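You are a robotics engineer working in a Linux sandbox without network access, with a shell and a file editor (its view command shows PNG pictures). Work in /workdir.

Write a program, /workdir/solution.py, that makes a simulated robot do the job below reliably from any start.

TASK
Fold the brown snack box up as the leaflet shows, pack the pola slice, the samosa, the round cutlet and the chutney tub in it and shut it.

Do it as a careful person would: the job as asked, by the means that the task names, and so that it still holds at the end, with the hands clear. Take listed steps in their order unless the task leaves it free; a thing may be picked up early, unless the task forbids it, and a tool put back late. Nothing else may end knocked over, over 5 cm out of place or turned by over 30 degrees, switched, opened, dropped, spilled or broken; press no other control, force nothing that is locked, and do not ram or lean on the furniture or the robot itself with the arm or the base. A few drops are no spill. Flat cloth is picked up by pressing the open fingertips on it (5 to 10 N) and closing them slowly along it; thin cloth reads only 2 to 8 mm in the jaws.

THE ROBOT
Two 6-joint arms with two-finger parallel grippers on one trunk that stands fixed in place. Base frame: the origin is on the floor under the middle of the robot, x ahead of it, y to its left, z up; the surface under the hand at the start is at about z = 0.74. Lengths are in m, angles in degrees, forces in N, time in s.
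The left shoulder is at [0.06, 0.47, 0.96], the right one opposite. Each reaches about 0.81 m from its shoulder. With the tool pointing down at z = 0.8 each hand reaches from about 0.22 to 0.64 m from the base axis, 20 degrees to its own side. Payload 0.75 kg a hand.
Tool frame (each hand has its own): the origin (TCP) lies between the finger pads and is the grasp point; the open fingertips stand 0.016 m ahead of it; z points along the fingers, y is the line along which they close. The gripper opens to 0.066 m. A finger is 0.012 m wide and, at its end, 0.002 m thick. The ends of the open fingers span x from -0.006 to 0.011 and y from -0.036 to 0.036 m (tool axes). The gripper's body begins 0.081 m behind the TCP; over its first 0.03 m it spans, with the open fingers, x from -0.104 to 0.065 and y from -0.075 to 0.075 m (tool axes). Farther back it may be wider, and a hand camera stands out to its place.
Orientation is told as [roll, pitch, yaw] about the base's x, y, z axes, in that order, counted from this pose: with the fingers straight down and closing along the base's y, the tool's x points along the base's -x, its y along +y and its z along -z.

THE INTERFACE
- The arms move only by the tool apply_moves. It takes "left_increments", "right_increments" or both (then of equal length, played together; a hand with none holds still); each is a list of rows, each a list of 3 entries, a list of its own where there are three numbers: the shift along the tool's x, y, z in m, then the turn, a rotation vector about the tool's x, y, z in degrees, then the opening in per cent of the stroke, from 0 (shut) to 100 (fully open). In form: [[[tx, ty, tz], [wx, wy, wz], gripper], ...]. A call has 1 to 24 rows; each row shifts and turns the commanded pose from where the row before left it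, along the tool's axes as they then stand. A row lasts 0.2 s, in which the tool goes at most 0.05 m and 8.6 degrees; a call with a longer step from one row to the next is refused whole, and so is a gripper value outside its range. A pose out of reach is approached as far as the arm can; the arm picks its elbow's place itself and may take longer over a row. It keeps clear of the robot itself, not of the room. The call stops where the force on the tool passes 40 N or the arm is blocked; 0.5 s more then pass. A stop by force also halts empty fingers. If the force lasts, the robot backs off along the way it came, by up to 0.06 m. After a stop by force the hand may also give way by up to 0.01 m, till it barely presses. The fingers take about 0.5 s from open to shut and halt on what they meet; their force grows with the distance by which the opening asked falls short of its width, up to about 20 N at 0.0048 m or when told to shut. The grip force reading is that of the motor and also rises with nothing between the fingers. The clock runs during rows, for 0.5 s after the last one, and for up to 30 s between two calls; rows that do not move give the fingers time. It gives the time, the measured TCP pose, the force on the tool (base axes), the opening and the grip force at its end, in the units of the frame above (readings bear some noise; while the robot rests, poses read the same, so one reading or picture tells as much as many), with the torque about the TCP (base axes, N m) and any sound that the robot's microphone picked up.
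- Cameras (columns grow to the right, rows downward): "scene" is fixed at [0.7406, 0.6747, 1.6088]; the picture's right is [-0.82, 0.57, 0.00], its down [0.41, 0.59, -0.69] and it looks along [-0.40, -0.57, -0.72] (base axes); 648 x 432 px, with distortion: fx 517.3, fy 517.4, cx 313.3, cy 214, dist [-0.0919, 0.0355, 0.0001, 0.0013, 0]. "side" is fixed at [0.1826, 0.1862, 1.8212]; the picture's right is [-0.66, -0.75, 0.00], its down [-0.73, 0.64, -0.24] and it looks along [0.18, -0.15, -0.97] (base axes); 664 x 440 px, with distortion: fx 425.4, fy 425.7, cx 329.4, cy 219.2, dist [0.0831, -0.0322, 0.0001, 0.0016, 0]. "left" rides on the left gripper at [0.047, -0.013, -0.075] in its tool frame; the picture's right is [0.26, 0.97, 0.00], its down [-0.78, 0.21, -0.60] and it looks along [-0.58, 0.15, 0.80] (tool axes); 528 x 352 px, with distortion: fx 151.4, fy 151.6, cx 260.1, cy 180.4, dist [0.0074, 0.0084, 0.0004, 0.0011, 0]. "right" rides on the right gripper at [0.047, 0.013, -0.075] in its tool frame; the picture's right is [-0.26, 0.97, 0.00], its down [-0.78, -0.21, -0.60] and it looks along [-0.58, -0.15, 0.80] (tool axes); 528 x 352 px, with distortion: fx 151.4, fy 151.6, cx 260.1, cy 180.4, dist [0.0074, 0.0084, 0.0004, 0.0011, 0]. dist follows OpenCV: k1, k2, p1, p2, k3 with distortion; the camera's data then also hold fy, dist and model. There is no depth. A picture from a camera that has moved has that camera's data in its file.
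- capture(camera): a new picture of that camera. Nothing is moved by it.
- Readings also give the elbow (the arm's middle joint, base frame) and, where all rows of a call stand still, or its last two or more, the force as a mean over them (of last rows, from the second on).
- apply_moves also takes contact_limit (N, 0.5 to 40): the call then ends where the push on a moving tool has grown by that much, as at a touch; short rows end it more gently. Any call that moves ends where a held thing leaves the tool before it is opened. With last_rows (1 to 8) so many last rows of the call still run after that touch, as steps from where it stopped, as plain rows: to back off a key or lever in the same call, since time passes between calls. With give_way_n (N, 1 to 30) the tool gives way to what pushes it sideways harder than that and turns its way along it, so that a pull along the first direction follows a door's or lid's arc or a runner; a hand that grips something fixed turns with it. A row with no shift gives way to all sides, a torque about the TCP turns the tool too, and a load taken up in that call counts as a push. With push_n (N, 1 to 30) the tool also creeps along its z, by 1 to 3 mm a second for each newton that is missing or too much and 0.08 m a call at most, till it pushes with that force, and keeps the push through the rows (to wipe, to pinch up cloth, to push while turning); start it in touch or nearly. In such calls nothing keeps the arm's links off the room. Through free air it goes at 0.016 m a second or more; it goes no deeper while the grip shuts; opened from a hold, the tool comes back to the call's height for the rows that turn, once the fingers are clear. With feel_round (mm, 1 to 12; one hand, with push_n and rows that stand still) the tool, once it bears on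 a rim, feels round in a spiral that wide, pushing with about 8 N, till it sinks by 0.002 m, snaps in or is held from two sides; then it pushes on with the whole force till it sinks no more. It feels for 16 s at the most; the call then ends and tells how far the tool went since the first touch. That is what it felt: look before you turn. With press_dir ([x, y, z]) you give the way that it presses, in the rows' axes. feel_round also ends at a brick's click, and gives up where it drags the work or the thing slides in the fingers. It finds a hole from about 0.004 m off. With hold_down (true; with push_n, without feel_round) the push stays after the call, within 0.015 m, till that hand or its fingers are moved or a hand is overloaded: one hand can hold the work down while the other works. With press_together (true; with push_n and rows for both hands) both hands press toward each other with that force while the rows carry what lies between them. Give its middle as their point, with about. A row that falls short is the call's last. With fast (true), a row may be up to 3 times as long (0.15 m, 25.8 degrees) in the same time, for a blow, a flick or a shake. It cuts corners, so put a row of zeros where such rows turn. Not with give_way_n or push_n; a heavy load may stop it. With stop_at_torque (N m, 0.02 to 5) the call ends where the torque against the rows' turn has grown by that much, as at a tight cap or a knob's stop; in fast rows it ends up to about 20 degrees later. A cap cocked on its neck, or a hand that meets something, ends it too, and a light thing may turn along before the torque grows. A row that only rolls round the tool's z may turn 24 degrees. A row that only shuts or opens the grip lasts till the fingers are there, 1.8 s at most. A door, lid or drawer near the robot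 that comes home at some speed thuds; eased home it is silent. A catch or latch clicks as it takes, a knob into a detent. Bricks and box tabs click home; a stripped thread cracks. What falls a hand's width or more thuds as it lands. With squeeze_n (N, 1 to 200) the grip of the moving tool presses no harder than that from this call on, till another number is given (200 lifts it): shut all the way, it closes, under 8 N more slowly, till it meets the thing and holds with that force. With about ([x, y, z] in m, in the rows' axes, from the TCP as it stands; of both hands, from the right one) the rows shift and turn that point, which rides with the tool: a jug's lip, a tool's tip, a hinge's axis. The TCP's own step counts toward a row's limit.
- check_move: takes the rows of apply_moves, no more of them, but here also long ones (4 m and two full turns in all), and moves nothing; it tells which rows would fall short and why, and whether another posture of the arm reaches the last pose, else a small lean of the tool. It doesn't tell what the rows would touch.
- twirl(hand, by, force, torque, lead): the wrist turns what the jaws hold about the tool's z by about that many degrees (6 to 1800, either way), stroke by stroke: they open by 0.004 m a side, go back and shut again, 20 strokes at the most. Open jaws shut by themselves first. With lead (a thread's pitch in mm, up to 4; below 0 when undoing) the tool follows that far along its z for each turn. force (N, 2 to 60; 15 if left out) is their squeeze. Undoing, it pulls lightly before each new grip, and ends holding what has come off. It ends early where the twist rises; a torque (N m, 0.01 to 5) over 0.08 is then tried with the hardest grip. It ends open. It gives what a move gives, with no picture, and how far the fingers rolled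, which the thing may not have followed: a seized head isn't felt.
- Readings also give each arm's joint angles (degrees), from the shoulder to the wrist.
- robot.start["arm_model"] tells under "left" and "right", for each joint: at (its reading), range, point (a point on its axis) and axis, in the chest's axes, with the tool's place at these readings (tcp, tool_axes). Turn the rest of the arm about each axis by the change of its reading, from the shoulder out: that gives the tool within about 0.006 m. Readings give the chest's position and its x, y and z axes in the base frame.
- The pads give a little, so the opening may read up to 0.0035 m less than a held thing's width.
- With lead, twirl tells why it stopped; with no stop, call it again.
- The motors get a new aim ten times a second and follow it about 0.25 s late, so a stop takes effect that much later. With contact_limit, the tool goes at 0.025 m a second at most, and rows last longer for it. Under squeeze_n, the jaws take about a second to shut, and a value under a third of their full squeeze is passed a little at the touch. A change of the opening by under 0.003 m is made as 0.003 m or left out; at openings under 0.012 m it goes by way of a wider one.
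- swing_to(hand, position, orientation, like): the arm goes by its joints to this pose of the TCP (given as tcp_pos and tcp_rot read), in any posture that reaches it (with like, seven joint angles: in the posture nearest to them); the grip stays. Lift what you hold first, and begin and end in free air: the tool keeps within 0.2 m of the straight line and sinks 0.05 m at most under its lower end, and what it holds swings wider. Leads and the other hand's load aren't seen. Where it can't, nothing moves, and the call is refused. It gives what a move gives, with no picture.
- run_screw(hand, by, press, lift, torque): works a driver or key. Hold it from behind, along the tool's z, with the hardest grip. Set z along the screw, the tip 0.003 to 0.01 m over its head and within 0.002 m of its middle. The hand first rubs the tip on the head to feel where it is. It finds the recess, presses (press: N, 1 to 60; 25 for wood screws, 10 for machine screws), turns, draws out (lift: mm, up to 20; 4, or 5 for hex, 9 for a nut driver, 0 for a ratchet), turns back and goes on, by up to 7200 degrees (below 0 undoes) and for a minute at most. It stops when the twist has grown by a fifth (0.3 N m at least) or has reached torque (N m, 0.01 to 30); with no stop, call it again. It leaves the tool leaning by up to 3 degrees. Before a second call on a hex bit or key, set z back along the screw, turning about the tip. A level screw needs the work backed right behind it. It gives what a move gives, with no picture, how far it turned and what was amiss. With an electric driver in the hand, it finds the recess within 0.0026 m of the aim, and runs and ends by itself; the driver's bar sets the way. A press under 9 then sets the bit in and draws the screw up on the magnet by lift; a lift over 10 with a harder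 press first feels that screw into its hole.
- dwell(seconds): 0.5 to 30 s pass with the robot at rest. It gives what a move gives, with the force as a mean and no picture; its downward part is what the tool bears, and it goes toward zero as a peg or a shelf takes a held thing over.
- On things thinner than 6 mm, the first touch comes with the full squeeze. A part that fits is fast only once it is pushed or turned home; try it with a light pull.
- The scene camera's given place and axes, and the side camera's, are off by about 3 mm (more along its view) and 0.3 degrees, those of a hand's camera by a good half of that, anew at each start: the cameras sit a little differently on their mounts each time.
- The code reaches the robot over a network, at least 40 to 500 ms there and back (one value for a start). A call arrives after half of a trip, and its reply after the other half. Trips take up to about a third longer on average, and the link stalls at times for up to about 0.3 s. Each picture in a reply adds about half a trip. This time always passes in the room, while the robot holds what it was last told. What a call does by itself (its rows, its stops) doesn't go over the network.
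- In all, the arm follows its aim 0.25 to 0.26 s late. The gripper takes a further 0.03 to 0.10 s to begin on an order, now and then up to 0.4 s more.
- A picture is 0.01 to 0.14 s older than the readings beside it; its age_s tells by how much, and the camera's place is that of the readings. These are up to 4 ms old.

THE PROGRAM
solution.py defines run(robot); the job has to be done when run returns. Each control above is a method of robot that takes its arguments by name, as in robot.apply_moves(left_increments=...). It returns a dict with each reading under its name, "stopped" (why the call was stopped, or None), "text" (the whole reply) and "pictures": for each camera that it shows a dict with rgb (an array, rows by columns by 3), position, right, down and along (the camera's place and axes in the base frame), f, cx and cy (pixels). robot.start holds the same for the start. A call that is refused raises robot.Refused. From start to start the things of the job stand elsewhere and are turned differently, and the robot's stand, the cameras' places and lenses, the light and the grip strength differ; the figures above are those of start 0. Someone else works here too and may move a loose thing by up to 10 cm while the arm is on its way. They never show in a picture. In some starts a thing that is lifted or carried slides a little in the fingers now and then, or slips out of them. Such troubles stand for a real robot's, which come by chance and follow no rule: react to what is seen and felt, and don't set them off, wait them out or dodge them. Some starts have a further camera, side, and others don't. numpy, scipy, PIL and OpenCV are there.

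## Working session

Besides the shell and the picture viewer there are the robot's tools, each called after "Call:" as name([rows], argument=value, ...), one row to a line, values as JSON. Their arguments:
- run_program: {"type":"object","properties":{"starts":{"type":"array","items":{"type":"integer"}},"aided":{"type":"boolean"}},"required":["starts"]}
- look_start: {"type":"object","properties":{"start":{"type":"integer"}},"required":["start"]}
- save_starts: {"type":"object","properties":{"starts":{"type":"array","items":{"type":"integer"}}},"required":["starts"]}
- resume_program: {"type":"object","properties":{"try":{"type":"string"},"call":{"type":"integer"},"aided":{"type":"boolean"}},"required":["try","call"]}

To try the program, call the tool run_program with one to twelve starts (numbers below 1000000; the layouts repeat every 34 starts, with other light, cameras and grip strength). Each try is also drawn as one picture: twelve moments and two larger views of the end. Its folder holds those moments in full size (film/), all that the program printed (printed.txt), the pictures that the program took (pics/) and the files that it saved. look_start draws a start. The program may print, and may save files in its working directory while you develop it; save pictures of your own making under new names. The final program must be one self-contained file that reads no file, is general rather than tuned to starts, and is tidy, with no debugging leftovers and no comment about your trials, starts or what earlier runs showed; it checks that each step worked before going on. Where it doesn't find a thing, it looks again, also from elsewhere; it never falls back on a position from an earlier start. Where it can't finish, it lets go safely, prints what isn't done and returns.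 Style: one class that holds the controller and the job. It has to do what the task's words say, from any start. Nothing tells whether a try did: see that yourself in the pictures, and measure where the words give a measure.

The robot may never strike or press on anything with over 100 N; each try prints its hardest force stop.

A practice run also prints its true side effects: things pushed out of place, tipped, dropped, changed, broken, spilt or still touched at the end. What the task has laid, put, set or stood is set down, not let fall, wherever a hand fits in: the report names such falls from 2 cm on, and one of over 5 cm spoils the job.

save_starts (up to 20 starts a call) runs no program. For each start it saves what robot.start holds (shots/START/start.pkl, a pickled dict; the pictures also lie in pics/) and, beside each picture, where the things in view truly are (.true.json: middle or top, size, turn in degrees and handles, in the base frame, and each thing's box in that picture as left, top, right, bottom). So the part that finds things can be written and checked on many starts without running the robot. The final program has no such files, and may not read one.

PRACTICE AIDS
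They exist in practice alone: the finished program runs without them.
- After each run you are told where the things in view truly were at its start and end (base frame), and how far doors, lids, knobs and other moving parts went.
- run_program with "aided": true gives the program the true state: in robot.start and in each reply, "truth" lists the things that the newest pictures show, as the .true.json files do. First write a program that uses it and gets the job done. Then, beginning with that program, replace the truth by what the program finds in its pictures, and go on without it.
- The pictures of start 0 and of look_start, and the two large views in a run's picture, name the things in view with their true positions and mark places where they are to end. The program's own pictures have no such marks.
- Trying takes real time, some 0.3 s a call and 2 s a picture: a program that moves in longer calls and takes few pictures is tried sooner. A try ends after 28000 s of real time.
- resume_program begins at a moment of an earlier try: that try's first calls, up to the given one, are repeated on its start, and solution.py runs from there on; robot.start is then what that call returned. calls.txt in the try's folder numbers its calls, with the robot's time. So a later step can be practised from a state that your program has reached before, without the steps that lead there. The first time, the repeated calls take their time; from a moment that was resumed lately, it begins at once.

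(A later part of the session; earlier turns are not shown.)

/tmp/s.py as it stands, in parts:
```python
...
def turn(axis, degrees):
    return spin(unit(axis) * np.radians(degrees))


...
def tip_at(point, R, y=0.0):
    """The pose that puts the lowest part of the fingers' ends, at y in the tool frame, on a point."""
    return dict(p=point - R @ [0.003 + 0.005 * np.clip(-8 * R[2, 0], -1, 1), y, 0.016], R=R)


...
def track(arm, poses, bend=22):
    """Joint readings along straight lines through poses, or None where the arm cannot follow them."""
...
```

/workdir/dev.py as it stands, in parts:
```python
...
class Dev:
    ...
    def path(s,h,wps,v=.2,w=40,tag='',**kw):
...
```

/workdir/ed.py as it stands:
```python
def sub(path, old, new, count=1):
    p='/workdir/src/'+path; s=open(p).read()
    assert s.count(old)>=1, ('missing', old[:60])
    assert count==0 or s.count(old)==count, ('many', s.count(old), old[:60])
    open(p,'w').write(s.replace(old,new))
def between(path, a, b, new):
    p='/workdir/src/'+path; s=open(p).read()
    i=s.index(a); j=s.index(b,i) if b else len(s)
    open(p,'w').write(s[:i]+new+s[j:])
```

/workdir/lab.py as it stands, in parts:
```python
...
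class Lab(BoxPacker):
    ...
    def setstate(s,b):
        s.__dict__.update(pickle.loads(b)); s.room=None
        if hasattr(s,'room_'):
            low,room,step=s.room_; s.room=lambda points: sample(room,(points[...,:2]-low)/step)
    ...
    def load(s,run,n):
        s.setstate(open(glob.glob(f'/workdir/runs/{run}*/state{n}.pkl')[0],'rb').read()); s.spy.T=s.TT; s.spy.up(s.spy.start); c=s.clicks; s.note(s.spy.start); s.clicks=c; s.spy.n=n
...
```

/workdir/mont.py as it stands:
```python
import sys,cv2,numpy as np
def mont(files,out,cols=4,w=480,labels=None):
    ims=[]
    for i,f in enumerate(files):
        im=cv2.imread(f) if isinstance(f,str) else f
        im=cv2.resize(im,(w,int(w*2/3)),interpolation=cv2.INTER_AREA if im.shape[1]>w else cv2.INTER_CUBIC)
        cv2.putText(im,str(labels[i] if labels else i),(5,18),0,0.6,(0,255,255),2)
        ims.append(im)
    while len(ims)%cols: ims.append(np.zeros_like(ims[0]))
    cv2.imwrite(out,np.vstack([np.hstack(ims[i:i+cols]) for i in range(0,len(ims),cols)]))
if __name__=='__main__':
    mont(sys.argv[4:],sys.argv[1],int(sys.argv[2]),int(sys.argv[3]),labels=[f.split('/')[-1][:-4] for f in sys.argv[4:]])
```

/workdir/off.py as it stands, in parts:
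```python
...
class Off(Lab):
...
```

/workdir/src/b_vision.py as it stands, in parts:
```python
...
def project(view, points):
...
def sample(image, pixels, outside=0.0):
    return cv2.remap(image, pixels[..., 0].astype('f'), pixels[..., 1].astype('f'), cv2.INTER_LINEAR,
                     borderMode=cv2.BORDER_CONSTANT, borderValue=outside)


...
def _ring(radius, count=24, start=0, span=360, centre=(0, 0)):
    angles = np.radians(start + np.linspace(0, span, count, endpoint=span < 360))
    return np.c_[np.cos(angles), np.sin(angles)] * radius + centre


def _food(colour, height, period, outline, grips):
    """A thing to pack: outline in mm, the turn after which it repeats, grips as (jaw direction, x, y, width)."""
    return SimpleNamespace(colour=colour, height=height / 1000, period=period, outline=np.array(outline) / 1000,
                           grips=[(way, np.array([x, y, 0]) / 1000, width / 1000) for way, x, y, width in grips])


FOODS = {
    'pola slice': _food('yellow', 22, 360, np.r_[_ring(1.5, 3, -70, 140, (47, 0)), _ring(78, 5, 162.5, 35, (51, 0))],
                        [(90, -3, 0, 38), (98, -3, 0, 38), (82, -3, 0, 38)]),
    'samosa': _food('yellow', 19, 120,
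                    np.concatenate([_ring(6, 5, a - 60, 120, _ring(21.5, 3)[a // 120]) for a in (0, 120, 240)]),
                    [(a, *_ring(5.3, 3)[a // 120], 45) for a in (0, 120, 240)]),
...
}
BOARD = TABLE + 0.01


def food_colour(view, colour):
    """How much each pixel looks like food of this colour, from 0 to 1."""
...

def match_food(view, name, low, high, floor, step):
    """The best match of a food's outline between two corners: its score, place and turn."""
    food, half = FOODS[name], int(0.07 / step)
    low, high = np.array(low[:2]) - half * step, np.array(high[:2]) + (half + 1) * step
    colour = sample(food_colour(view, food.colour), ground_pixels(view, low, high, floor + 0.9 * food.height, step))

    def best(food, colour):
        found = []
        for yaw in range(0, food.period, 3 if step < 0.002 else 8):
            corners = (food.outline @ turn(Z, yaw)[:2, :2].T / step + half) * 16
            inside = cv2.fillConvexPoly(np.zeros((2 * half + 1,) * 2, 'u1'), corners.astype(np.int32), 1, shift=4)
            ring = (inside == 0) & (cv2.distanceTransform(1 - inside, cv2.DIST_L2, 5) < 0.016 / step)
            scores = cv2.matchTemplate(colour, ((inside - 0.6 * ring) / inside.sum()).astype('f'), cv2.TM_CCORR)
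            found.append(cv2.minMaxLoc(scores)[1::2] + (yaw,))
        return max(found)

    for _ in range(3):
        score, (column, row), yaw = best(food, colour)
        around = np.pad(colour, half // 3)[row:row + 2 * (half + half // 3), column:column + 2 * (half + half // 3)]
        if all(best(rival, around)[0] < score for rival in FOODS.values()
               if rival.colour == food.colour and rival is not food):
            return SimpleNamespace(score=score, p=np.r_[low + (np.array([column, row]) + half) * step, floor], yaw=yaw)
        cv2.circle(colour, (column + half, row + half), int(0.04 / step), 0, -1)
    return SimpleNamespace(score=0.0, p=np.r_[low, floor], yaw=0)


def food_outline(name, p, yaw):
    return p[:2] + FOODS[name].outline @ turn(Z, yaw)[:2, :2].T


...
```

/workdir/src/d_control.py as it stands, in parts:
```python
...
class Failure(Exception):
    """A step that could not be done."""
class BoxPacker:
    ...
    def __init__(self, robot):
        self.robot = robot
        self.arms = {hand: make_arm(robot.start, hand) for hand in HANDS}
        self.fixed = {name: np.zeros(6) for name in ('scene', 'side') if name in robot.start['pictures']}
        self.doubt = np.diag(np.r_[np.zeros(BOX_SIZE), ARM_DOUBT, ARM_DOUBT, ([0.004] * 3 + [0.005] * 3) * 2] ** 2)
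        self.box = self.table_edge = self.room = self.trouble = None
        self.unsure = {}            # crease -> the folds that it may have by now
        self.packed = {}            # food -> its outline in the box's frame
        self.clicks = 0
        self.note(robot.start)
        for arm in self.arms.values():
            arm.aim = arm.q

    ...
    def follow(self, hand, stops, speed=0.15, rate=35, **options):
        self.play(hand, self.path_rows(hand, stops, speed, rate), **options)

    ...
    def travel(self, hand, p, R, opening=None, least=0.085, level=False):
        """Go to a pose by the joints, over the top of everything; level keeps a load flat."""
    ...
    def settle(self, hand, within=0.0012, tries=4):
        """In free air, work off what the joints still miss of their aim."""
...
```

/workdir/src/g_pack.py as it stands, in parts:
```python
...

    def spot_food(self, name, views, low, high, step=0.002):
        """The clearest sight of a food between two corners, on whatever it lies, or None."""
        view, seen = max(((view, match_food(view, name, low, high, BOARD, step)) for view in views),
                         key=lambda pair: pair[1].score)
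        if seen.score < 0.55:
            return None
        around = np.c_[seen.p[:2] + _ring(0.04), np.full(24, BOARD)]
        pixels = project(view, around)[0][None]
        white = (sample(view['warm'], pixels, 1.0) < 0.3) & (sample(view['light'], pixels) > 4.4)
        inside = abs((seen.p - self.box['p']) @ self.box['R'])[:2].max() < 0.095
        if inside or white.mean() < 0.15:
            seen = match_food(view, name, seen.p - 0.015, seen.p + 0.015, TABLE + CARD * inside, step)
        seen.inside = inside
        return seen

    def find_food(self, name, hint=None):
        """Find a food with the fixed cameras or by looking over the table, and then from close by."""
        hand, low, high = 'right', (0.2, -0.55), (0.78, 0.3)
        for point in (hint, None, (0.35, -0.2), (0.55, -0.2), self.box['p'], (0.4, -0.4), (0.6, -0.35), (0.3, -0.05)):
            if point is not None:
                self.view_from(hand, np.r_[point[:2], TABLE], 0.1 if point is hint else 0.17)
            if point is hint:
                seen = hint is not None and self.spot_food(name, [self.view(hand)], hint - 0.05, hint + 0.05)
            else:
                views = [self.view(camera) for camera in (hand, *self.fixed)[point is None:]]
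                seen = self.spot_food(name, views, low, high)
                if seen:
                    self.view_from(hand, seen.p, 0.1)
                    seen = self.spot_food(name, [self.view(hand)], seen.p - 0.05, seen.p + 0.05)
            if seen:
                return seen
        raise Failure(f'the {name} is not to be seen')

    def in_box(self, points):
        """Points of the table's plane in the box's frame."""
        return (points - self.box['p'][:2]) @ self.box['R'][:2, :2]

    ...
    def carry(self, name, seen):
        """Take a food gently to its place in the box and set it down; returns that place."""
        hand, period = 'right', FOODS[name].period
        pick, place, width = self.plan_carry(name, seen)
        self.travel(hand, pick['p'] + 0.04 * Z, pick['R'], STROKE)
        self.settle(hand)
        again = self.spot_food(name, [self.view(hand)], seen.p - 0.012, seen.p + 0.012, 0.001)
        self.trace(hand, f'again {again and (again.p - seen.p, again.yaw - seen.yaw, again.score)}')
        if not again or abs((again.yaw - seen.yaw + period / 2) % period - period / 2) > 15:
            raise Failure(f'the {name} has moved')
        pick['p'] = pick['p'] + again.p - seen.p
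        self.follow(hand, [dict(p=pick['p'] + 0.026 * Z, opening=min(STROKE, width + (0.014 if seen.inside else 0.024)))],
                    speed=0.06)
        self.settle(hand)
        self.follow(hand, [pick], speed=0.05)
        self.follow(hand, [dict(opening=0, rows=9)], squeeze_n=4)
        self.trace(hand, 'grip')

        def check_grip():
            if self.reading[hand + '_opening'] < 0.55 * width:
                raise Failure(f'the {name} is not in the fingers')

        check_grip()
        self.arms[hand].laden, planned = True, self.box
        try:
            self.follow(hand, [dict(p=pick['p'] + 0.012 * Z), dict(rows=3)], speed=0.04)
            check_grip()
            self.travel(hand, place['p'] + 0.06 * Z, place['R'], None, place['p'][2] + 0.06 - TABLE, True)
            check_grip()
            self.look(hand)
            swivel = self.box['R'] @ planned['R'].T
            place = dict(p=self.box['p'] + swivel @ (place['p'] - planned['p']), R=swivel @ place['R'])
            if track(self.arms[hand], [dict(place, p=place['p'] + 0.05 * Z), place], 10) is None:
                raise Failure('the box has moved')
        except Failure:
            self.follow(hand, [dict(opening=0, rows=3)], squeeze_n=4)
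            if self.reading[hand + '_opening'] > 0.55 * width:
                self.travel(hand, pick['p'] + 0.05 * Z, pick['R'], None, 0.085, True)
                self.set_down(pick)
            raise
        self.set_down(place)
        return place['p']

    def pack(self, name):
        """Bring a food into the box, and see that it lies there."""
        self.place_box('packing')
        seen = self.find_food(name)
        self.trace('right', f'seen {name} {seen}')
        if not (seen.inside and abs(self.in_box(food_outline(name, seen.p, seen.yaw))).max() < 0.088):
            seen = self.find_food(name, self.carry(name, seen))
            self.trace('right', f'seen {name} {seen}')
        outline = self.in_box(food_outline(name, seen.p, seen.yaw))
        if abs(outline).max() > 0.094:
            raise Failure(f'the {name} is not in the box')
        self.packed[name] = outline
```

```bash
cd /workdir && ls runs/124_start31/pics | grep png | awk -F_ '$1>=690 && $1<=800' | tr '\n' ' '; sed -n '682,735p' runs/124_start31/calls.txt | tr '\n' ';'; ls runs/124_start31/film
```

```text
694_right.png 699_left.png 706_left.png 707_scene.png 710_left.png 714_left.png 717_right.png 718_scene.png 719_side.png 721_right.png 729_right.png 744_scene.png 745_side.png 747_right.png 748_scene.png 749_side.png 751_right.png 752_scene.png 753_side.png 755_right.png 758_right.png 768_right.png 769_scene.png 770_side.png 781_right.png 782_scene.png 783_side.png 785_right.png 786_scene.png 787_side.png 789_right.png 791_right.png 792_scene.png 793_side.png 795_right.png 797_right.png 798_scene.png 799_side.png 682 1162.9 s apply_moves;683 1163.8 s apply_moves;684 1164.0 s capture;685 1165.9 s apply_moves;686 1166.8 s apply_moves;687 1167.8 s apply_moves;688 1168.7 s apply_moves;689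 1169.6 s apply_moves;690 1170.9 s apply_moves;691 1175.1 s apply_moves;692 1176.8 s apply_moves;693 1180.0 s apply_moves;694 1181.3 s apply_moves;695 1183.8 s apply_moves;696 1184.7 s apply_moves;697 1185.6 s swing_to;698 1189.3 s apply_moves;699 1189.5 s capture;700 1189.8 s capture;701 1193.7 s apply_moves;702 1193.9 s capture;703 1194.2 s capture;704 1194.4 s capture;705 1197.8 s apply_moves;706 1198.0 s capture;707 1198.2 s capture;708 1198.5 s capture;709 1201.2 s apply_moves;710 1201.4 s capture;711 1204.8 s apply_moves;712 1205.7 s apply_moves;713 1205.9 s capture;714 1207.3 s apply_moves;715 1208.2 s apply_moves;716 1209.2 s apply_moves;717 1210.1 s apply_moves;718 1211.0 s apply_moves;719 1212.2 s apply_moves;720 1215.8 s apply_moves;721 1217.5 s apply_moves;722 1220.8 s apply_moves;723 1220.9 s capture;724 1221.3 s capture;725 1221.6 s capture;726 1224.3 s apply_moves;727 1225.2 s apply_moves;728 1226.3 s apply_moves;729 1227.2 s apply_moves;730 1228.1 s apply_moves;731 1229.4 s apply_moves;732 1231.1 s apply_moves;733 1233.0 s apply_moves;734 1235.1 s apply_moves;735 1237.9 s apply_moves;00_0s.png
01_99s.png
02_218s.png
03_449s.png
04_609s.png
05_880s.png
06_1147s.png
07_1221s.png
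08_1259s.png
09_1308s.png
10_1333s.png
11_1352s.png
```

```bash
cd /workdir && r=runs/124_start31; python3 mont.py v/m.png 3 560 $r/fit0725_*.jpg $r/film/07_1221s.png $r/pics/781_right.png $r/pics/782_scene.png $r/pics/783_side.png $r/weak0785_*.jpg
```

```text
(no output)
```

View /workdir/v/m.png

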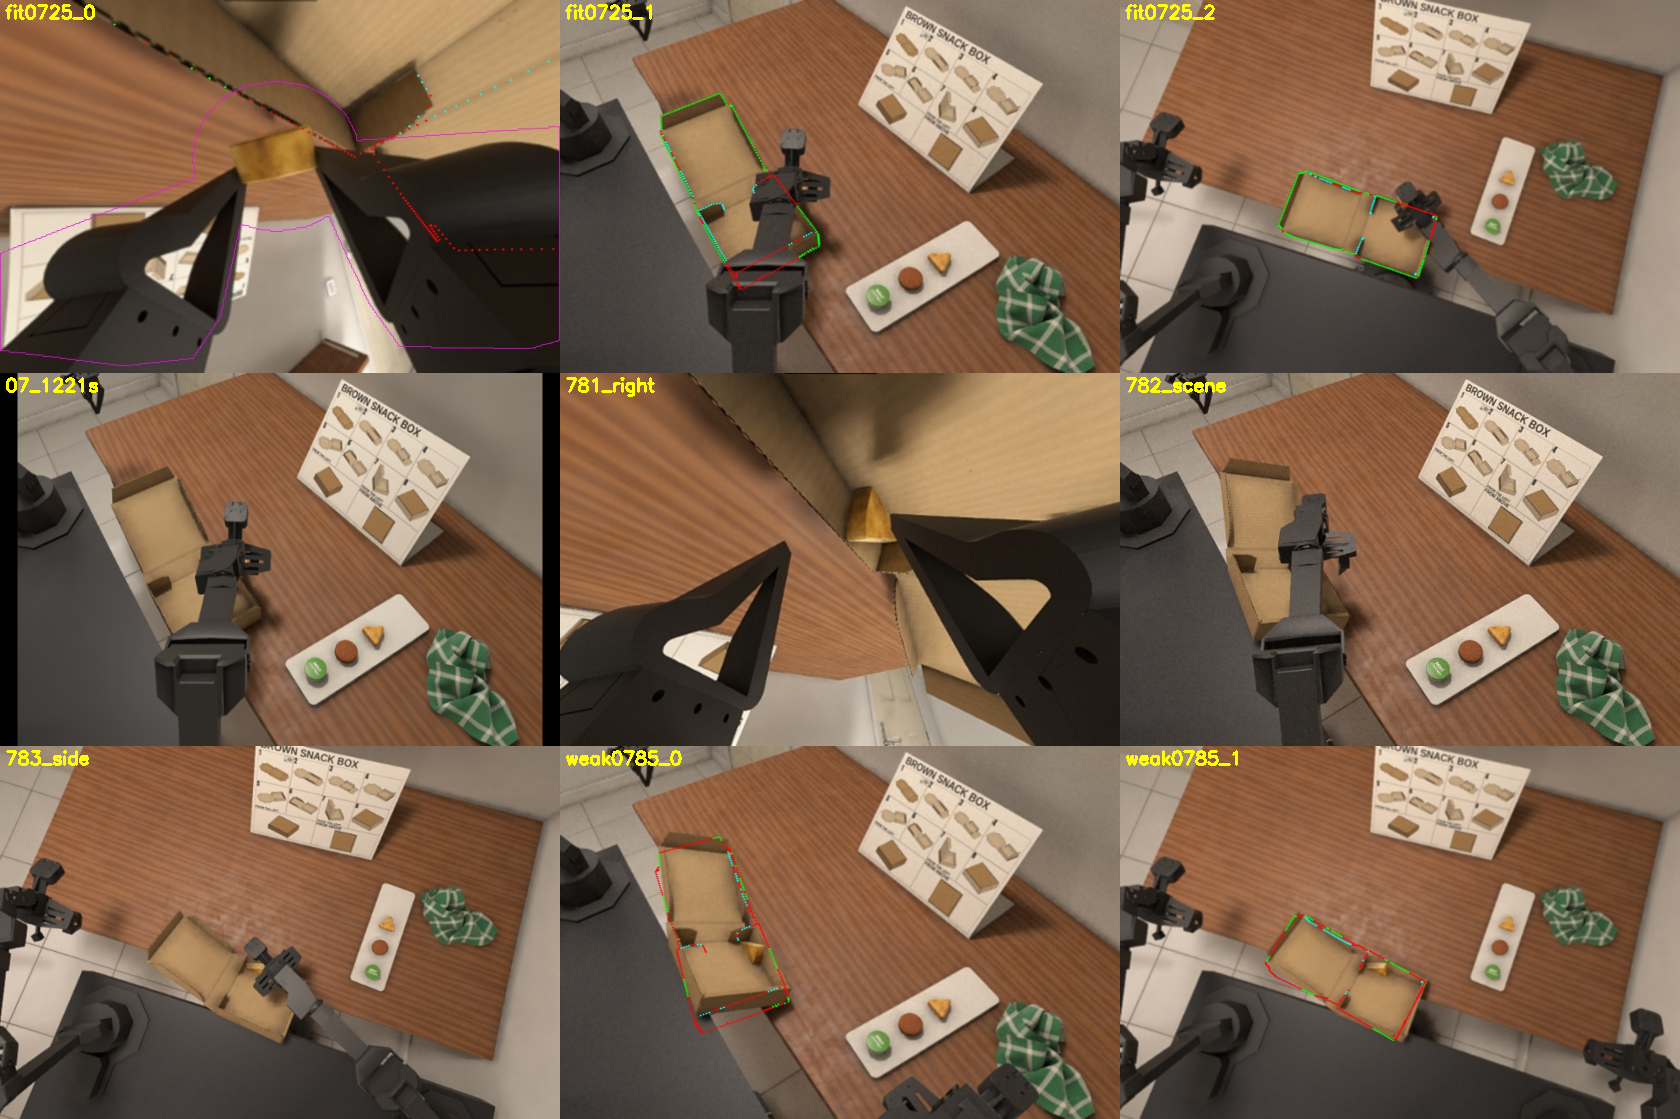

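```bash
cd /workdir && cat > /tmp/m.py <<'E'
import glob,re,sys
sys.path.insert(0,'/workdir')
from mont import mont
fs=[];lb=[]
for r in sorted(glob.glob('runs/12[1-4]_*')):
    L=open(r+'/out.txt').read().split('\n'); on=False
    for i,l in enumerate(L):
        if l.startswith('=='): on='pola' in l
        if on and re.match(r'\d+ grip r',l):
            nx=[x for x in L[i+1:i+4] if 'FIT' in x or '!!' in x][0]
            st=[x for x in L[i+1:i+6] if ' set ' in x]
            print(r[5:],l[:70],'|',nx[:30],'|',st[0][:60] if st else '')
            if 'FIT' in nx: fs.append(f"{r}/fit{int(nx.split()[0]):04d}_0.jpg"); lb.append(r[5:])
mont(fs,'v/m.png',5,340,lb)
E
python3 /tmp/m.py; python3 - <<'E'
import json
for t in json.load(open('/workdir/shots/1/pics/000_side.true.json'))['things']:
    if 'snack box' not in t['name']: print(t)
E
```

```text
121_start0 738 grip r 272,-226,36 e 1,2,3 F 1,-1,2 o 35.9  | 741 FIT 50 0.65 d -1,-2 -0.0  | 748 set r 32,26,28 e -1,2,5 F 0,2,3 o 34.3 
121_start5 693 grip r 55,-232,27 e -1,-2,-1 F -2,-1,0 o 33.9  | 697 FIT 70 0.71 d 1,0 -0.0  | 704 set r 38,21,21 e 0,0,1 F -6,-7,2 o 33.9 
121_start9 772 grip r -100,-222,24 e -1,0,-4 F 0,-1,2 o 38.3  | 776 FIT 110 0.80 d 1,2 0.2  | 783 set r 39,23,19 e 1,2,0 F -5,-5,2 o 38.2 
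123_start16 695 grip r 28,-201,25 e -2,-2,-3 F -3,-2,2 o 38.1  | 698 FIT 95 0.80 d 2,-1 0.1  | 705 set r 43,31,21 e 4,3,1 F 2,3,1 o 37.4 
123_start2 699 grip r 172,-251,26 e -2,0,-2 F -4,-1,1 o 37.2  | 702 FIT 89 0.71 d 0,0 0.2  | 709 set r 41,26,25 e -1,3,6 F -6,-7,1 o 37.2 T=385,32,0
123_start25 831 grip r 56,-442,33 e 1,2,1 F 1,0,5 o 36.8  | 836 FIT 142 0.66 d 1,-2 0.3  | 839 set r 39,33,27 e 2,1,4 F -3,-8,5 o 36.8 
123_start3 749 grip r -26,-214,26 e -1,-2,-2 F 1,1,3 o 37.8  | 752 FIT 99 0.72 d 1,-1 -0.2  | 758 set r 39,23,21 e 1,1,1 F -5,-6,1 o 37.8 
123_start7 685 grip r 171,-213,25 e -1,-1,-4 F -4,0,3 o 40.0  | 688 FIT 101 0.75 d 0,1 0.2  | 695 set r 40,24,23 e 2,3,4 F -2,-2,0 o 37.6 
124_start1 740 grip r -18,-283,34 e 1,4,5 F -1,-1,10 o 41.0  | 746 FIT 325 0.80 d 0,-1 -0.6  | 757 set r -166,-448,34 e 3,-2,8 F -2,-2,16 o 38.5 back=31 fb
124_start21 715 grip r -63,-280,26 e -1,-1,-3 F 0,0,2 o 34.9  | 719 FIT 101 0.75 d 0,-1 -0.0  | 723 set r 38,21,18 e 0,0,-1 F -5,-6,1 o 34.9 
124_start31 691 grip r 292,-292,34 e 2,2,3 F -4,0,2 o 38.0  |    !! 693 apply_moves stopped  | 
124_start31 720 grip r 232,-208,35 e 3,0,5 F -5,-3,2 o 42.3  | 725 FIT 241 0.81 d -2,-4 0.0  | 732 set r 59,37,49 e 20,6,27 F 4,-1,11 o 42.7 back=34 T=291,
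124_start33 739 grip r 294,-327,29 e -1,0,0 F -4,-1,2 o 34.6  | 742 FIT 93 0.76 d 0,-1 -0.2  | 749 set r 38,21,23 e 0,0,2 F -4,-5,4 o 34.4 
124_start4 673 grip r -7,-216,28 e 0,-1,0 F -1,0,3 o 37.3  | 676 FIT 93 0.73 d 0,0 -0.2  | 680 set r 40,24,21 e 2,2,1 F -2,-3,1 o 37.3 
124_start8 705 grip r 151,-234,28 e 4,0,0 F -4,-2,1 o 37.7  | 711 FIT 69 0.71 d 1,0 0.5  | 718 set r 32,38,27 e 1,5,8 F -2,-3,1 o 37.7 T=385,64,-1
{'name': 'pola slice', 'centre': [0.338, -0.275, 0.761], 'size': [0.079, 0.048, 0.022], 'yaw': 97.0, 'tilt': 0, 'foot_top_z': [0.75, 0.772], 'box': [477, 278, 526, 308]}
{'name': 'samosa', 'centre': [0.42, -0.265, 0.759], 'size': [0.05, 0.045, 0.019], 'yaw': 97.0, 'tilt': 0, 'foot_top_z': [0.75, 0.769], 'box': [470, 233, 498, 259]}
{'name': 'round cutlet', 'centre': [0.504, -0.255, 0.759], 'size': [0.05, 0.05, 0.019], 'yaw': -83.0, 'tilt': 0, 'foot_top_z': [0.75, 0.769], 'box': [459, 192, 487, 218]}
{'name': 'chutney tub', 'centre': [0.587, -0.245, 0.761], 'size': [0.047, 0.047, 0.023], 'yaw': 97.0, 'tilt': 0, 'foot_top_z': [0.75, 0.773], 'box': [449, 152, 475, 177]}
{'name': 'small white board', 'centre': [0.462, -0.26, 0.745], 'size': [0.11, 0.34, 0.01], 'yaw': 97.0, 'tilt': 0, 'foot_top_z': [0.74, 0.75], 'box': [426, 145, 537, 322]}
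```

View /workdir/v/m.png

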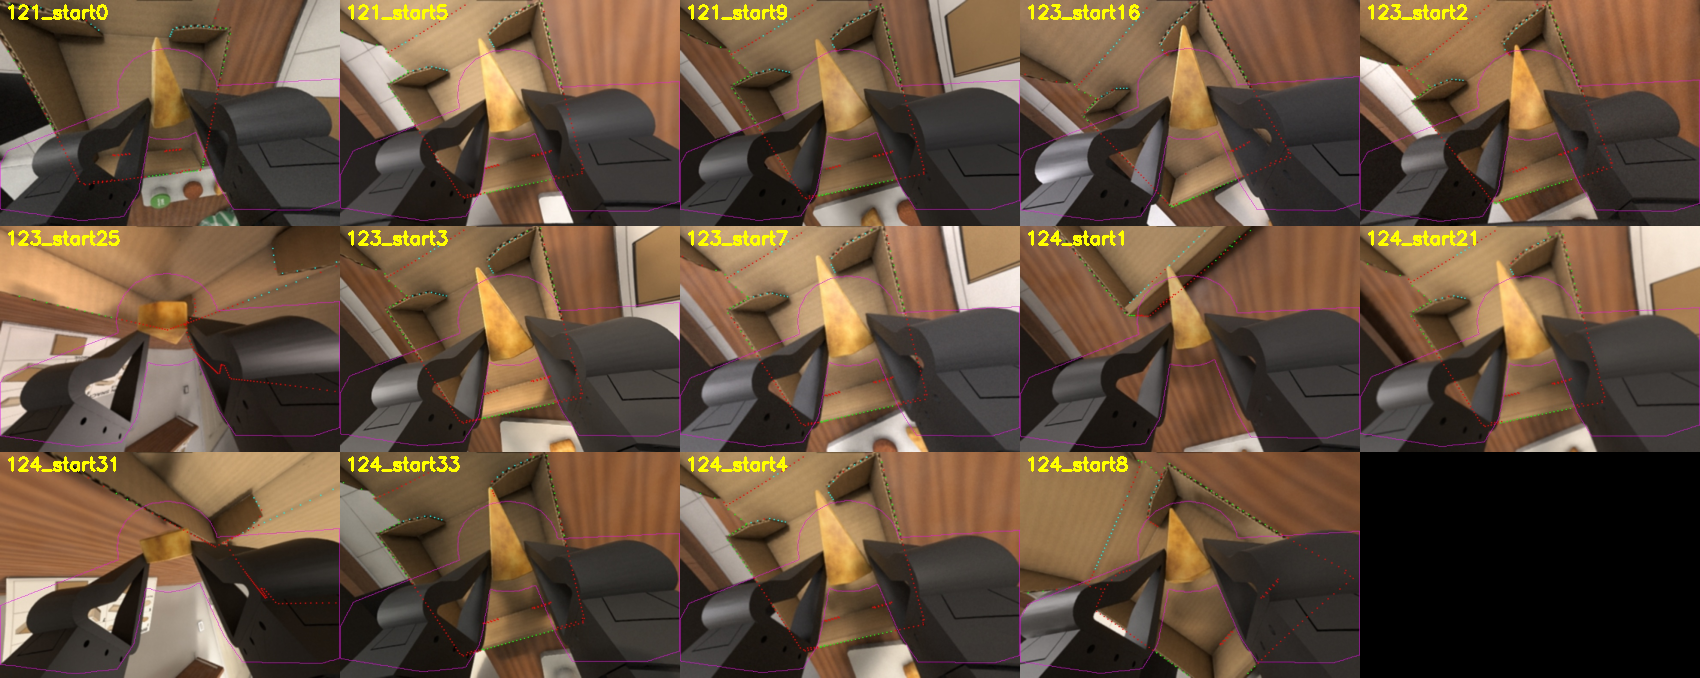

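```bash
cd /workdir && ls runs/124_start31; cat runs/124_start31/printed.txt | tail; for f in runs/1[0-9][0-9]_*/out.txt; do awk -v f=$f '/^==/{on=($0~/packing/)} on&&/grip r/{g++} on&&(/!!/||/TROUBLE/||/~~/){print f, substr($0,1,110)} END{if(g)print f, "grips", g}' $f; done | sed 's/runs.//; s/.out.txt//' | cut -c1-130 | head -70
```

```text
calls.txt
film
film.png
fit0006_0.jpg
fit0006_1.jpg
fit0008_0.jpg
fit0010_0.jpg
fit0012_0.jpg
fit0014_0.jpg
fit0017_0.jpg
fit0019_0.jpg
fit0022_0.jpg
fit0024_0.jpg
fit0026_0.jpg
fit0032_0.jpg
fit0032_1.jpg
fit0032_2.jpg
fit0035_0.jpg
fit0047_0.jpg
fit0047_1.jpg
fit0047_2.jpg
fit0050_0.jpg
fit0065_0.jpg
fit0065_1.jpg
fit0065_2.jpg
fit0068_0.jpg
fit0081_0.jpg
fit0081_1.jpg
fit0081_2.jpg
fit0084_0.jpg
fit0104_0.jpg
fit0104_1.jpg
fit0104_2.jpg
fit0106_0.jpg
fit0110_0.jpg
fit0113_0.jpg
fit0131_0.jpg
fit0131_1.jpg
fit0131_2.jpg
fit0136_0.jpg
fit0136_1.jpg
fit0136_2.jpg
fit0149_0.jpg
fit0149_1.jpg
fit0149_2.jpg
fit0154_0.jpg
fit0154_1.jpg
fit0154_2.jpg
fit0168_0.jpg
fit0168_1.jpg
fit0168_2.jpg
fit0171_0.jpg
fit0190_0.jpg
fit0190_1.jpg
fit0190_2.jpg
fit0193_0.jpg
fit0210_0.jpg
fit0210_1.jpg
fit0210_2.jpg
fit0213_0.jpg
fit0232_0.jpg
fit0232_1.jpg
fit0232_2.jpg
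fit0235_0.jpg
fit0242_0.jpg
fit0244_0.jpg
fit0253_0.jpg
fit0253_1.jpg
fit0253_2.jpg
fit0257_0.jpg
fit0257_1.jpg
fit0257_2.jpg
fit0264_0.jpg
fit0266_0.jpg
fit0273_0.jpg
fit0276_0.jpg
fit0291_0.jpg
fit0291_1.jpg
fit0291_2.jpg
fit0294_0.jpg
fit0309_0.jpg
fit0309_1.jpg
fit0309_2.jpg
fit0312_0.jpg
fit0323_0.jpg
fit0323_1.jpg
fit0323_2.jpg
fit0325_0.jpg
fit0329_0.jpg
fit0334_0.jpg
fit0334_1.jpg
fit0334_2.jpg
fit0340_0.jpg
fit0351_0.jpg
fit0351_1.jpg
fit0351_2.jpg
fit0356_0.jpg
fit0356_1.jpg
fit0356_2.jpg
fit0372_0.jpg
fit0372_1.jpg
fit0372_2.jpg
fit0375_0.jpg
fit0418_0.jpg
fit0423_0.jpg
fit0427_0.jpg
fit0430_0.jpg
fit0441_0.jpg
fit0444_0.jpg
fit0456_0.jpg
fit0459_0.jpg
fit0479_0.jpg
fit0482_0.jpg
fit0499_0.jpg
fit0502_0.jpg
fit0514_0.jpg
fit0517_0.jpg
fit0527_0.jpg
fit0530_0.jpg
fit0540_0.jpg
fit0543_0.jpg
fit0553_0.jpg
fit0556_0.jpg
fit0570_0.jpg
fit0573_0.jpg
fit0591_0.jpg
fit0594_0.jpg
fit0606_0.jpg
fit0606_1.jpg
fit0606_2.jpg
fit0609_0.jpg
fit0621_0.jpg
fit0621_1.jpg
fit0621_2.jpg
fit0624_0.jpg
fit0644_0.jpg
fit0644_1.jpg
fit0644_2.jpg
fit0649_0.jpg
fit0654_0.jpg
fit0662_0.jpg
fit0662_1.jpg
fit0665_0.jpg
fit0669_0.jpg
fit0700_0.jpg
fit0700_1.jpg
fit0704_0.jpg
fit0704_1.jpg
fit0704_2.jpg
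fit0725_0.jpg
fit0725_1.jpg
fit0725_2.jpg
look0026.pkl
look0032.pkl
look0035.pkl
look0047.pkl
look0050.pkl
look0065.pkl
look0068.pkl
look0081.pkl
look0084.pkl
look0104.pkl
look0106.pkl
look0110.pkl
look0113.pkl
look0131.pkl
look0136.pkl
look0149.pkl
look0154.pkl
look0168.pkl
look0171.pkl
look0190.pkl
look0193.pkl
look0210.pkl
look0213.pkl
look0232.pkl
look0235.pkl
look0242.pkl
look0244.pkl
look0253.pkl
look0257.pkl
look0264.pkl
look0266.pkl
look0273.pkl
look0276.pkl
look0291.pkl
look0294.pkl
look0309.pkl
look0312.pkl
look0323.pkl
look0325.pkl
look0329.pkl
look0334.pkl
look0340.pkl
look0351.pkl
look0356.pkl
look0372.pkl
look0375.pkl
look0418.pkl
look0423.pkl
look0427.pkl
look0430.pkl
look0441.pkl
look0444.pkl
look0456.pkl
look0459.pkl
look0479.pkl
look0482.pkl
look0499.pkl
look0502.pkl
look0514.pkl
look0517.pkl
look0527.pkl
look0530.pkl
look0540.pkl
look0543.pkl
look0553.pkl
look0556.pkl
look0570.pkl
look0573.pkl
look0591.pkl
look0594.pkl
look0606.pkl
look0609.pkl
look0621.pkl
look0624.pkl
look0644.pkl
look0649.pkl
look0654.pkl
look0662.pkl
look0665.pkl
look0669.pkl
look0700.pkl
look0704.pkl
look0725.pkl
look0781.pkl
look0785.pkl
look0789.pkl
look0793.pkl
look0797.pkl
look0801.pkl
look0805.pkl
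look0809.pkl
look0813.pkl
out.txt
pics
printed.txt
solution.py
state232.pkl
state24.pkl
state273.pkl
state323.pkl
state372.pkl
state419.pkl
state644.pkl
state662.pkl
state774.pkl
weak0017_0.jpg
weak0022_0.jpg
weak0781_0.jpg
weak0781_1.jpg
weak0781_2.jpg
weak0785_0.jpg
weak0785_1.jpg
weak0789_0.jpg
weak0789_1.jpg
weak0789_2.jpg
weak0793_0.jpg
weak0793_1.jpg
weak0797_0.jpg
weak0797_1.jpg
weak0797_2.jpg
weak0801_0.jpg
weak0801_1.jpg
weak0805_0.jpg
weak0805_1.jpg
weak0805_2.jpg
weak0809_0.jpg
weak0809_1.jpg
weak0813_0.jpg
weak0813_1.jpg
weak0813_2.jpg
120_start17 737 TROUBLE the chutney tub has moved l -75,539,260 e -5,2,0 F -1,0,0 o 65.9 
120_start17 grips 4
121_start0 820 TROUBLE the chutney tub has moved l -87,564,262 e -3,-1,2 F 0,0,0 o 65.9 
121_start0 grips 4
121_start5 grips 4
121_start9 grips 4
123_start16 718 TROUBLE Failure('the samosa has moved') l -82,544,261 e -2,0,1 F 1,0,0 o 65.9 
123_start16 grips 4
123_start2 grips 4
123_start25 854 TROUBLE Failure('the samosa has moved') l -101,510,261 e -3,-2,1 F 0,-1,0 o 66.1 
123_start25 grips 4
123_start3 grips 4
123_start7 711 TROUBLE Failure('the samosa has moved') l -86,562,261 e 0,-1,1 F 0,0,-1 o 66.0 
123_start7 grips 4
124_start1 715 TROUBLE Failure('the pola slice has moved') l -85,564,263 e 1,-1,3 F 2,0,0 o 65.9 
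124_start1 759 TROUBLE Failure('the box has moved') l -35,398,263 e -1,-1,3 F 1,-1,0 o 65.9 
124_start1 799 TROUBLE Failure('the pola slice is not to be seen') l -82,563,263 e 0,-2,3 F 2,1,1 o 65.9 T=387,35,1
124_start1 831 TROUBLE Failure('the pola slice is not to be seen') l -81,564,263 e 0,-2,3 F 1,0,0 o 65.9 
124_start1 863 TROUBLE Failure('the pola slice is not to be seen') l -81,564,263 e 0,-2,3 F 0,0,0 o 65.9 
124_start1 grips 1
124_start21 grips 4
124_start31    !! 693 apply_moves stopped in row 8 (right hand): the held thing left the tool; the commanded pose is now t
124_start31 694 TROUBLE Failure('the right arm was stopped') l -81,566,262 e 0,0,0 F 1,0,0 o 66.1 
124_start31 781 TROUBLE Failure('the box is not to be made out') l 95,-6,87 e -1,0,-1 F -4,4,1 o 50.0 T=248,79,-6
124_start31 789 TROUBLE Failure('the box is not to be made out') l -20,541,262 e -1,0,2 F 3,2,1 o 66.1 T=249,79,-6
124_start31 797 TROUBLE Failure('the box is not to be made out') l -21,541,261 e -2,0,1 F 1,1,0 o 66.1 
124_start31 805 TROUBLE Failure('the box is not to be made out') l -22,541,261 e -2,0,1 F 1,0,0 o 66.1 T=250,78,-5
124_start31 813 TROUBLE Failure('the box is not to be made out') l -22,541,261 e -3,0,1 F 0,1,0 o 66.1 
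124_start31 grips 2
124_start33 grips 4
124_start4 698 TROUBLE Failure('the samosa has moved') l -80,566,261 e -1,-1,1 F 0,1,0 o 66.0 
124_start4 grips 4
124_start8 799 TROUBLE Failure('the chutney tub has moved') l -92,534,261 e -2,-1,1 F 0,1,0 o 66.1 
124_start8 grips 4
```

```bash
cd /workdir && cat src/a_geom.py | sed -n '/^def jaws_across/,$p' | head -70; sed -n '/^def ground_pixels/,/^def /p;/^def sample/,/^def /p' src/b_vision.py; cat off.py
```

```text
def jaws_across(crease, tilt, flip, lean):
    """Tool axes with the jaws closing across a crease, tilted inward about it and leaning along it."""
    across = turn(crease.axis, tilt) @ crease.out
    along = turn(across, lean) @ turn(crease.axis, tilt) @ -crease.up
    return np.array([np.cross(flip * across, along), flip * across, along]).T


def curl_plan(length, angle, most, goal):
    """How far inside a crease one fingertip stands, and the flap's angle, tool's tilt and opening that curl it."""
    def edge(fold):
        return (length - 0.5j * CARD) * np.exp(1j * np.radians(fold))

    inset = min(STROKE - 0.005 - edge(angle).real, length + 0.003)
    foot = -inset + 0.5j * CARD
    overlap, way = (edge(angle) - foot).imag + 0.002, []
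    for fold in np.linspace(angle, goal, 2 + int((goal - angle) / 6)):
        span = edge(fold) - foot
        tilt = np.degrees(np.angle(span) - np.arcsin(min(overlap / abs(span), 1)))
        tilt = min(most, max(tilt, np.interp(fold, [min(angle, 55), 110], [-2, most])))
        jaw = np.exp(1j * np.radians(tilt))
        width = (span / jaw).real - 0.09 * (span / jaw).imag
        if fold - tilt > 85:
            face = np.exp(1j * np.radians(fold - 90))
            width = (CARD / 2 - (foot / face).real) / (jaw / face).real
            if way and ((span / jaw).real < 0.005 or abs(foot + width * jaw) < 0.012):
                break
        way.append((fold, tilt, width))
    return inset, np.array(way)


def tip_at(point, R, y=0.0):
    """The pose that puts the lowest part of the fingers' ends, at y in the tool frame, on a point."""
    return dict(p=point - R @ [0.003 + 0.005 * np.clip(-8 * R[2, 0], -1, 1), y, 0.016], R=R)


def pressing(pose, point, force):
    """The pose with the load that it takes to exert a force at a point."""
    return dict(pose, load=np.r_[force, np.cross(point - pose['p'], force)])


def sample(image, pixels, outside=0.0):
    return cv2.remap(image, pixels[..., 0].astype('f'), pixels[..., 1].astype('f'), cv2.INTER_LINEAR,
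                     borderMode=cv2.BORDER_CONSTANT, borderValue=outside)


def pivot(view):
def ground_pixels(view, low, high, z, step):
    """Pixels of a level grid of points between two corners; rows run along y and columns along x."""
    x, y = (np.arange(a, b, step) for a, b in zip(low, high))
    pixels, depth = project(view, np.stack(np.broadcast_arrays(x[None, :], y[:, None], z), -1))
    return np.where(depth[..., None] > 0.02, pixels, -10)


def against_wood(view):
from lab import *
class Off(Lab):
    def __init__(s,run,n):
        s.setstate(open(glob.glob(f'/workdir/runs/{run}*/state{n}.pkl')[0],'rb').read())
```

```bash
cd /workdir && cat > /tmp/e.py <<'E'
from ed import *
sub('b_vision.py',"[(90, -3, 0, 38), (98, -3, 0, 38), (82, -3, 0, 38)]),","[(way, 4, 0, 34) for way in (90, 98, 82)]),")
sub('b_vision.py',"BOARD = TABLE + 0.01\n","""ON_EDGE = {name: _food(food.colour, 28, 180, _ring(0.707, 4, 45) * [np.ptp(food.outline[:, 0]), food.height] * 1000, [])
           for name, food in FOODS.items()}
BOARD = TABLE + 0.01
""")
sub('b_vision.py','''def match_food(view, name, low, high, floor, step):
    """The best match of a food's outline between two corners: its score, place and turn."""
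    food, half = FOODS[name], int(0.07 / step)
''','''def match_food(view, food, low, high, floor, step):
    """The best match of a food's outline between two corners: its score, place and turn."""
    half = int(0.07 / step)
''')
sub('b_vision.py','''        if all(best(rival, around)[0] < score for rival in FOODS.values()
''','''        if all(best(rival, around)[0] < score for rival in (*FOODS.values(), *ON_EDGE.values())
''')
between('g_pack.py','    def spot_food','    def find_food','''    def spot_food(self, name, views, low, high, step=0.002):
        """The clearest sight of a food between two corners, on whatever it lies, or None."""
        view, food, seen = max(((view, food, match_food(view, food, low, high, BOARD, step))
                                for view in views for food in (FOODS[name], ON_EDGE[name])),
                               key=lambda sight: sight[2].score)
        if seen.score < 0.55:
            return None
        around = np.c_[seen.p[:2] + _ring(0.04), np.full(24, BOARD)]
        pixels = project(view, around)[0][None]
        white = (sample(view['warm'], pixels, 1.0) < 0.3) & (sample(view['light'], pixels) > 4.4)
        inside = abs(self.in_box(seen.p[:2])).max() < 0.095
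        if inside or white.mean() < 0.15:
            seen = match_food(view, food, seen.p - 0.015, seen.p + 0.015, TABLE + CARD * inside, step)
        seen.inside, seen.flat, seen.view = inside, food is FOODS[name], view
        return seen

''')
sub('g_pack.py','''            if seen:
                return seen
        raise Failure(f'the {name} is not to be seen')
''','''            if seen and not seen.flat:
                self.topple(seen)
                raise Failure(f'the {name} stood on its edge')
            if seen:
                return seen
        raise Failure(f'the {name} is not to be seen')

    def topple(self, seen):
        """Tip a food that stands on its edge back onto its face, toward the side that has more room."""
        def crowding(way):
            points = seen.p + 0.015 * Z + np.c_[_ring(0.02), np.zeros(24)] + 0.045 * way
            pixels = project(seen.view, points)[0][None]
            return (sum(sample(food_colour(seen.view, colour), pixels).mean() for colour in ('yellow', 'red', 'green'))
                    + 2 * np.mean((abs(self.in_box(points[:, :2])).max(1) < 0.095) != seen.inside))

        def pose(shift, up, flip, lean):
            R = turn(np.cross(way, Z), lean) @ np.array([flip * way, flip * np.cross(way, Z), -Z]).T
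            return tip_at(seen.p + shift * way + up * Z, R)

        hand, way = 'right', min((side * turn(Z, seen.yaw) @ Y for side in (1, -1)), key=crowding)
        style = self.style(hand, lambda *style: [pose(-0.03, 0.06, *style), pose(-0.03, 0.025, *style),
                                                 pose(0.012, 0.025, *style)])
        if style:
            self.travel(hand, *pose(-0.03, 0.06, *style).values(), 0.03)
            self.settle(hand)
            self.follow(hand, [pose(-0.03, 0.025, *style), pose(0.012, 0.025, *style), pose(0.012, 0.06, *style)], speed=0.04)
''')
sub('g_pack.py',"if not again or abs(","if not (again and again.flat) or abs(")
sub('g_pack.py','''        self.follow(hand, [pick], speed=0.05)
        self.follow(hand, [dict(opening=0, rows=9)], squeeze_n=4)
''','''        self.follow(hand, [pick], speed=0.05)
        short = self.pose(hand)[0][2] - pick['p'][2]
        if short > 0.011:
            raise Failure(f'the fingers do not get down beside the {name}')
        if short > 0.0015:
            self.settle(hand, 0.002, 2)
        self.follow(hand, [dict(opening=0, rows=9)], squeeze_n=4)
''')
sub('g_pack.py',"None, place['p'][2] + 0.06 - TABLE, True)","None, place['p'][2] + 0.085 - TABLE, True)")
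sub('g_pack.py','''            if track(self.arms[hand], [dict(place, p=place['p'] + 0.05 * Z), place], 10) is None:
                raise Failure('the box has moved')
''','''            if (self.box['p'][0] < self.table_edge + 0.04
                    or track(self.arms[hand], [dict(place, p=place['p'] + 0.05 * Z), place], 10) is None):
                raise Failure('the box has moved')
''')
sub('g_pack.py','''            if self.reading[hand + '_opening'] > 0.55 * width:
                self.travel(hand, pick['p'] + 0.05 * Z, pick['R'], None, 0.085, True)
''','''            self.fallen = self.reading[hand + '_opening'] < 0.55 * width
            if not self.fallen:
                self.travel(hand, pick['p'] + 0.05 * Z, pick['R'], None, 0.11, True)
''')
sub('g_pack.py','''        if not (seen.inside and abs(self.in_box(food_outline(name, seen.p, seen.yaw))).max() < 0.088):
            seen''','''        if self.fallen or abs(self.in_box(food_outline(name, seen.p, seen.yaw))).max() > 0.088:
            self.fallen = False
            seen''')
sub('g_pack.py','''f'seen {name} {seen}')
        if''','''f'seen {name} {seen.score:.2f} {seen.p} {seen.yaw}')
        if''')
sub('g_pack.py','''f'seen {name} {seen}')''','''f'seen {name} {seen.score:.2f} {seen.p} {seen.yaw}')''')
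sub('d_control.py',"        self.clicks = 0\n","        self.clicks, self.fallen = 0, False\n")
E
python3 /tmp/e.py; grep -n "match_food" -r src | cut -c1-140
python3 - <<'E'
import pickle
st=pickle.load(open('/workdir/runs/124_start1/look0807.pkl','rb'))[0]
d=pickle.loads(st); d['fallen']=False; d['trouble']=None
open('/workdir/runs/124_start1/state807.pkl','wb').write(pickle.dumps(d)); print(d['done'])
E
sed -i 's/s.__dict__.update(pickle.loads(b)); s.room=None/s.fallen=False; s.__dict__.update(pickle.loads(b)); s.room=None/' lab.py
cat > /tmp/t.py <<'E'
import sys; sys.path.insert(0,'/workdir')
from off import *
s=Off('124_start1',807)
st,rd,c,pics,tb=pickle.load(open('/workdir/runs/124_start1/look0807.pkl','rb'))
s.reading=rd
views=[s.view(n,p) for n,p in pics]
for name in FOODS:
  for v,(n,_) in zip(views,pics):
    t=time.time(); x=s.spot_food(name,[v],(0.2,-.55),(.78,.3)); print(name,n,x and (round(x.score,2),x.p,x.yaw,x.flat),round(time.time()-t,1))
E
python3 /tmp/t.py 2>&1 | tail -15
```

```text
src/b_vision.py:343:def match_food(view, food, low, high, floor, step):
src/g_pack.py:5:        view, food, seen = max(((view, food, match_food(view, food, low, high, BOARD, step))
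src/g_pack.py:15:            seen = match_food(view, food, seen.p - 0.015, seen.p + 0.015, TABLE + CARD * inside, step)
8
pola slice right None 0.4
pola slice scene None 0.4
pola slice side None 0.4
samosa right None 0.3
samosa scene (0.67, array([ 0.422, -0.23 ,  0.75 ]), 104, False) 0.3
samosa side (0.63, array([ 0.348, -0.244,  0.75 ]), 120, False) 0.3
round cutlet right (0.92, array([ 0.496, -0.248,  0.75 ]), 0, True) 0.1
round cutlet scene (0.66, array([ 0.498, -0.242,  0.75 ]), 0, True) 0.1
round cutlet side (0.74, array([ 0.5 , -0.25,  0.75]), 0, True) 0.1
chutney tub right (0.83, array([ 0.584, -0.244,  0.75 ]), 0, True) 0.1
chutney tub scene (0.77, array([ 0.584, -0.244,  0.75 ]), 0, True) 0.1
chutney tub side (0.9, array([ 0.584, -0.242,  0.75 ]), 0, True) 0.1
```

```bash
cd /workdir && cat > /tmp/e.py <<'E'
from ed import *
sub('b_vision.py','for rival in (*FOODS.values(), *ON_EDGE.values())','for rival in FOODS.values()')
sub('g_pack.py','''        view, food, seen = max(((view, food, match_food(view, food, low, high, BOARD, step))
                                for view in views for food in (FOODS[name], ON_EDGE[name])),
                               key=lambda sight: sight[2].score)
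        if seen.score < 0.55:
            return None
''','''        for food in (FOODS[name], ON_EDGE[name]):
            view, seen = max(((view, match_food(view, food, low, high, BOARD, step)) for view in views),
                             key=lambda pair: pair[1].score)
            if seen.score > 0.55:
                break
        else:
            return None
''')
E
python3 /tmp/e.py; cat >> /tmp/t.py <<'E'
for v,(n,_) in zip(views,pics):
    print(n,[ (round(x.score,2),x.p,x.yaw) for x in [match_food(v,f,(0.33,-.31),(.39,-.25),BOARD,.002) for f in (FOODS['pola slice'],ON_EDGE['pola slice'],FOODS['samosa'])]])
E
python3 /tmp/t.py 2>&1 | tail -15; r=runs/124_start1/pics; python3 mont.py v/m.png 3 520 $(ls $r/*right.png | tail -6)
```

```text
pola slice right None 0.3
pola slice scene None 0.4
pola slice side None 0.4
samosa right None 0.1
samosa scene (0.66, array([ 0.422, -0.244,  0.75 ]), 88, True) 0.1
samosa side (0.63, array([ 0.348, -0.244,  0.75 ]), 120, False) 0.1
round cutlet right (0.92, array([ 0.496, -0.248,  0.75 ]), 0, True) 0.0
round cutlet scene (0.66, array([ 0.498, -0.242,  0.75 ]), 0, True) 0.0
round cutlet side (0.74, array([ 0.5 , -0.25,  0.75]), 0, True) 0.0
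chutney tub right (0.83, array([ 0.584, -0.244,  0.75 ]), 0, True) 0.0
chutney tub scene (0.77, array([ 0.584, -0.244,  0.75 ]), 0, True) 0.0
chutney tub side (0.9, array([ 0.584, -0.242,  0.75 ]), 0, True) 0.0
right [(0.0, array([ 0.26, -0.38,  0.75]), 0), (0.0, array([ 0.34 , -0.252,  0.75 ]), 72), (0.0, array([ 0.362, -0.268,  0.75 ]), 80)]
scene [(0.0, array([ 0.26, -0.38,  0.75]), 0), (0.0, array([ 0.26, -0.38,  0.75]), 0), (0.28, array([ 0.348, -0.25 ,  0.75 ]), 96)]
side [(0.0, array([ 0.26, -0.38,  0.75]), 0), (0.0, array([ 0.26, -0.38,  0.75]), 0), (0.42, array([ 0.352, -0.25 ,  0.75 ]), 0)]
```

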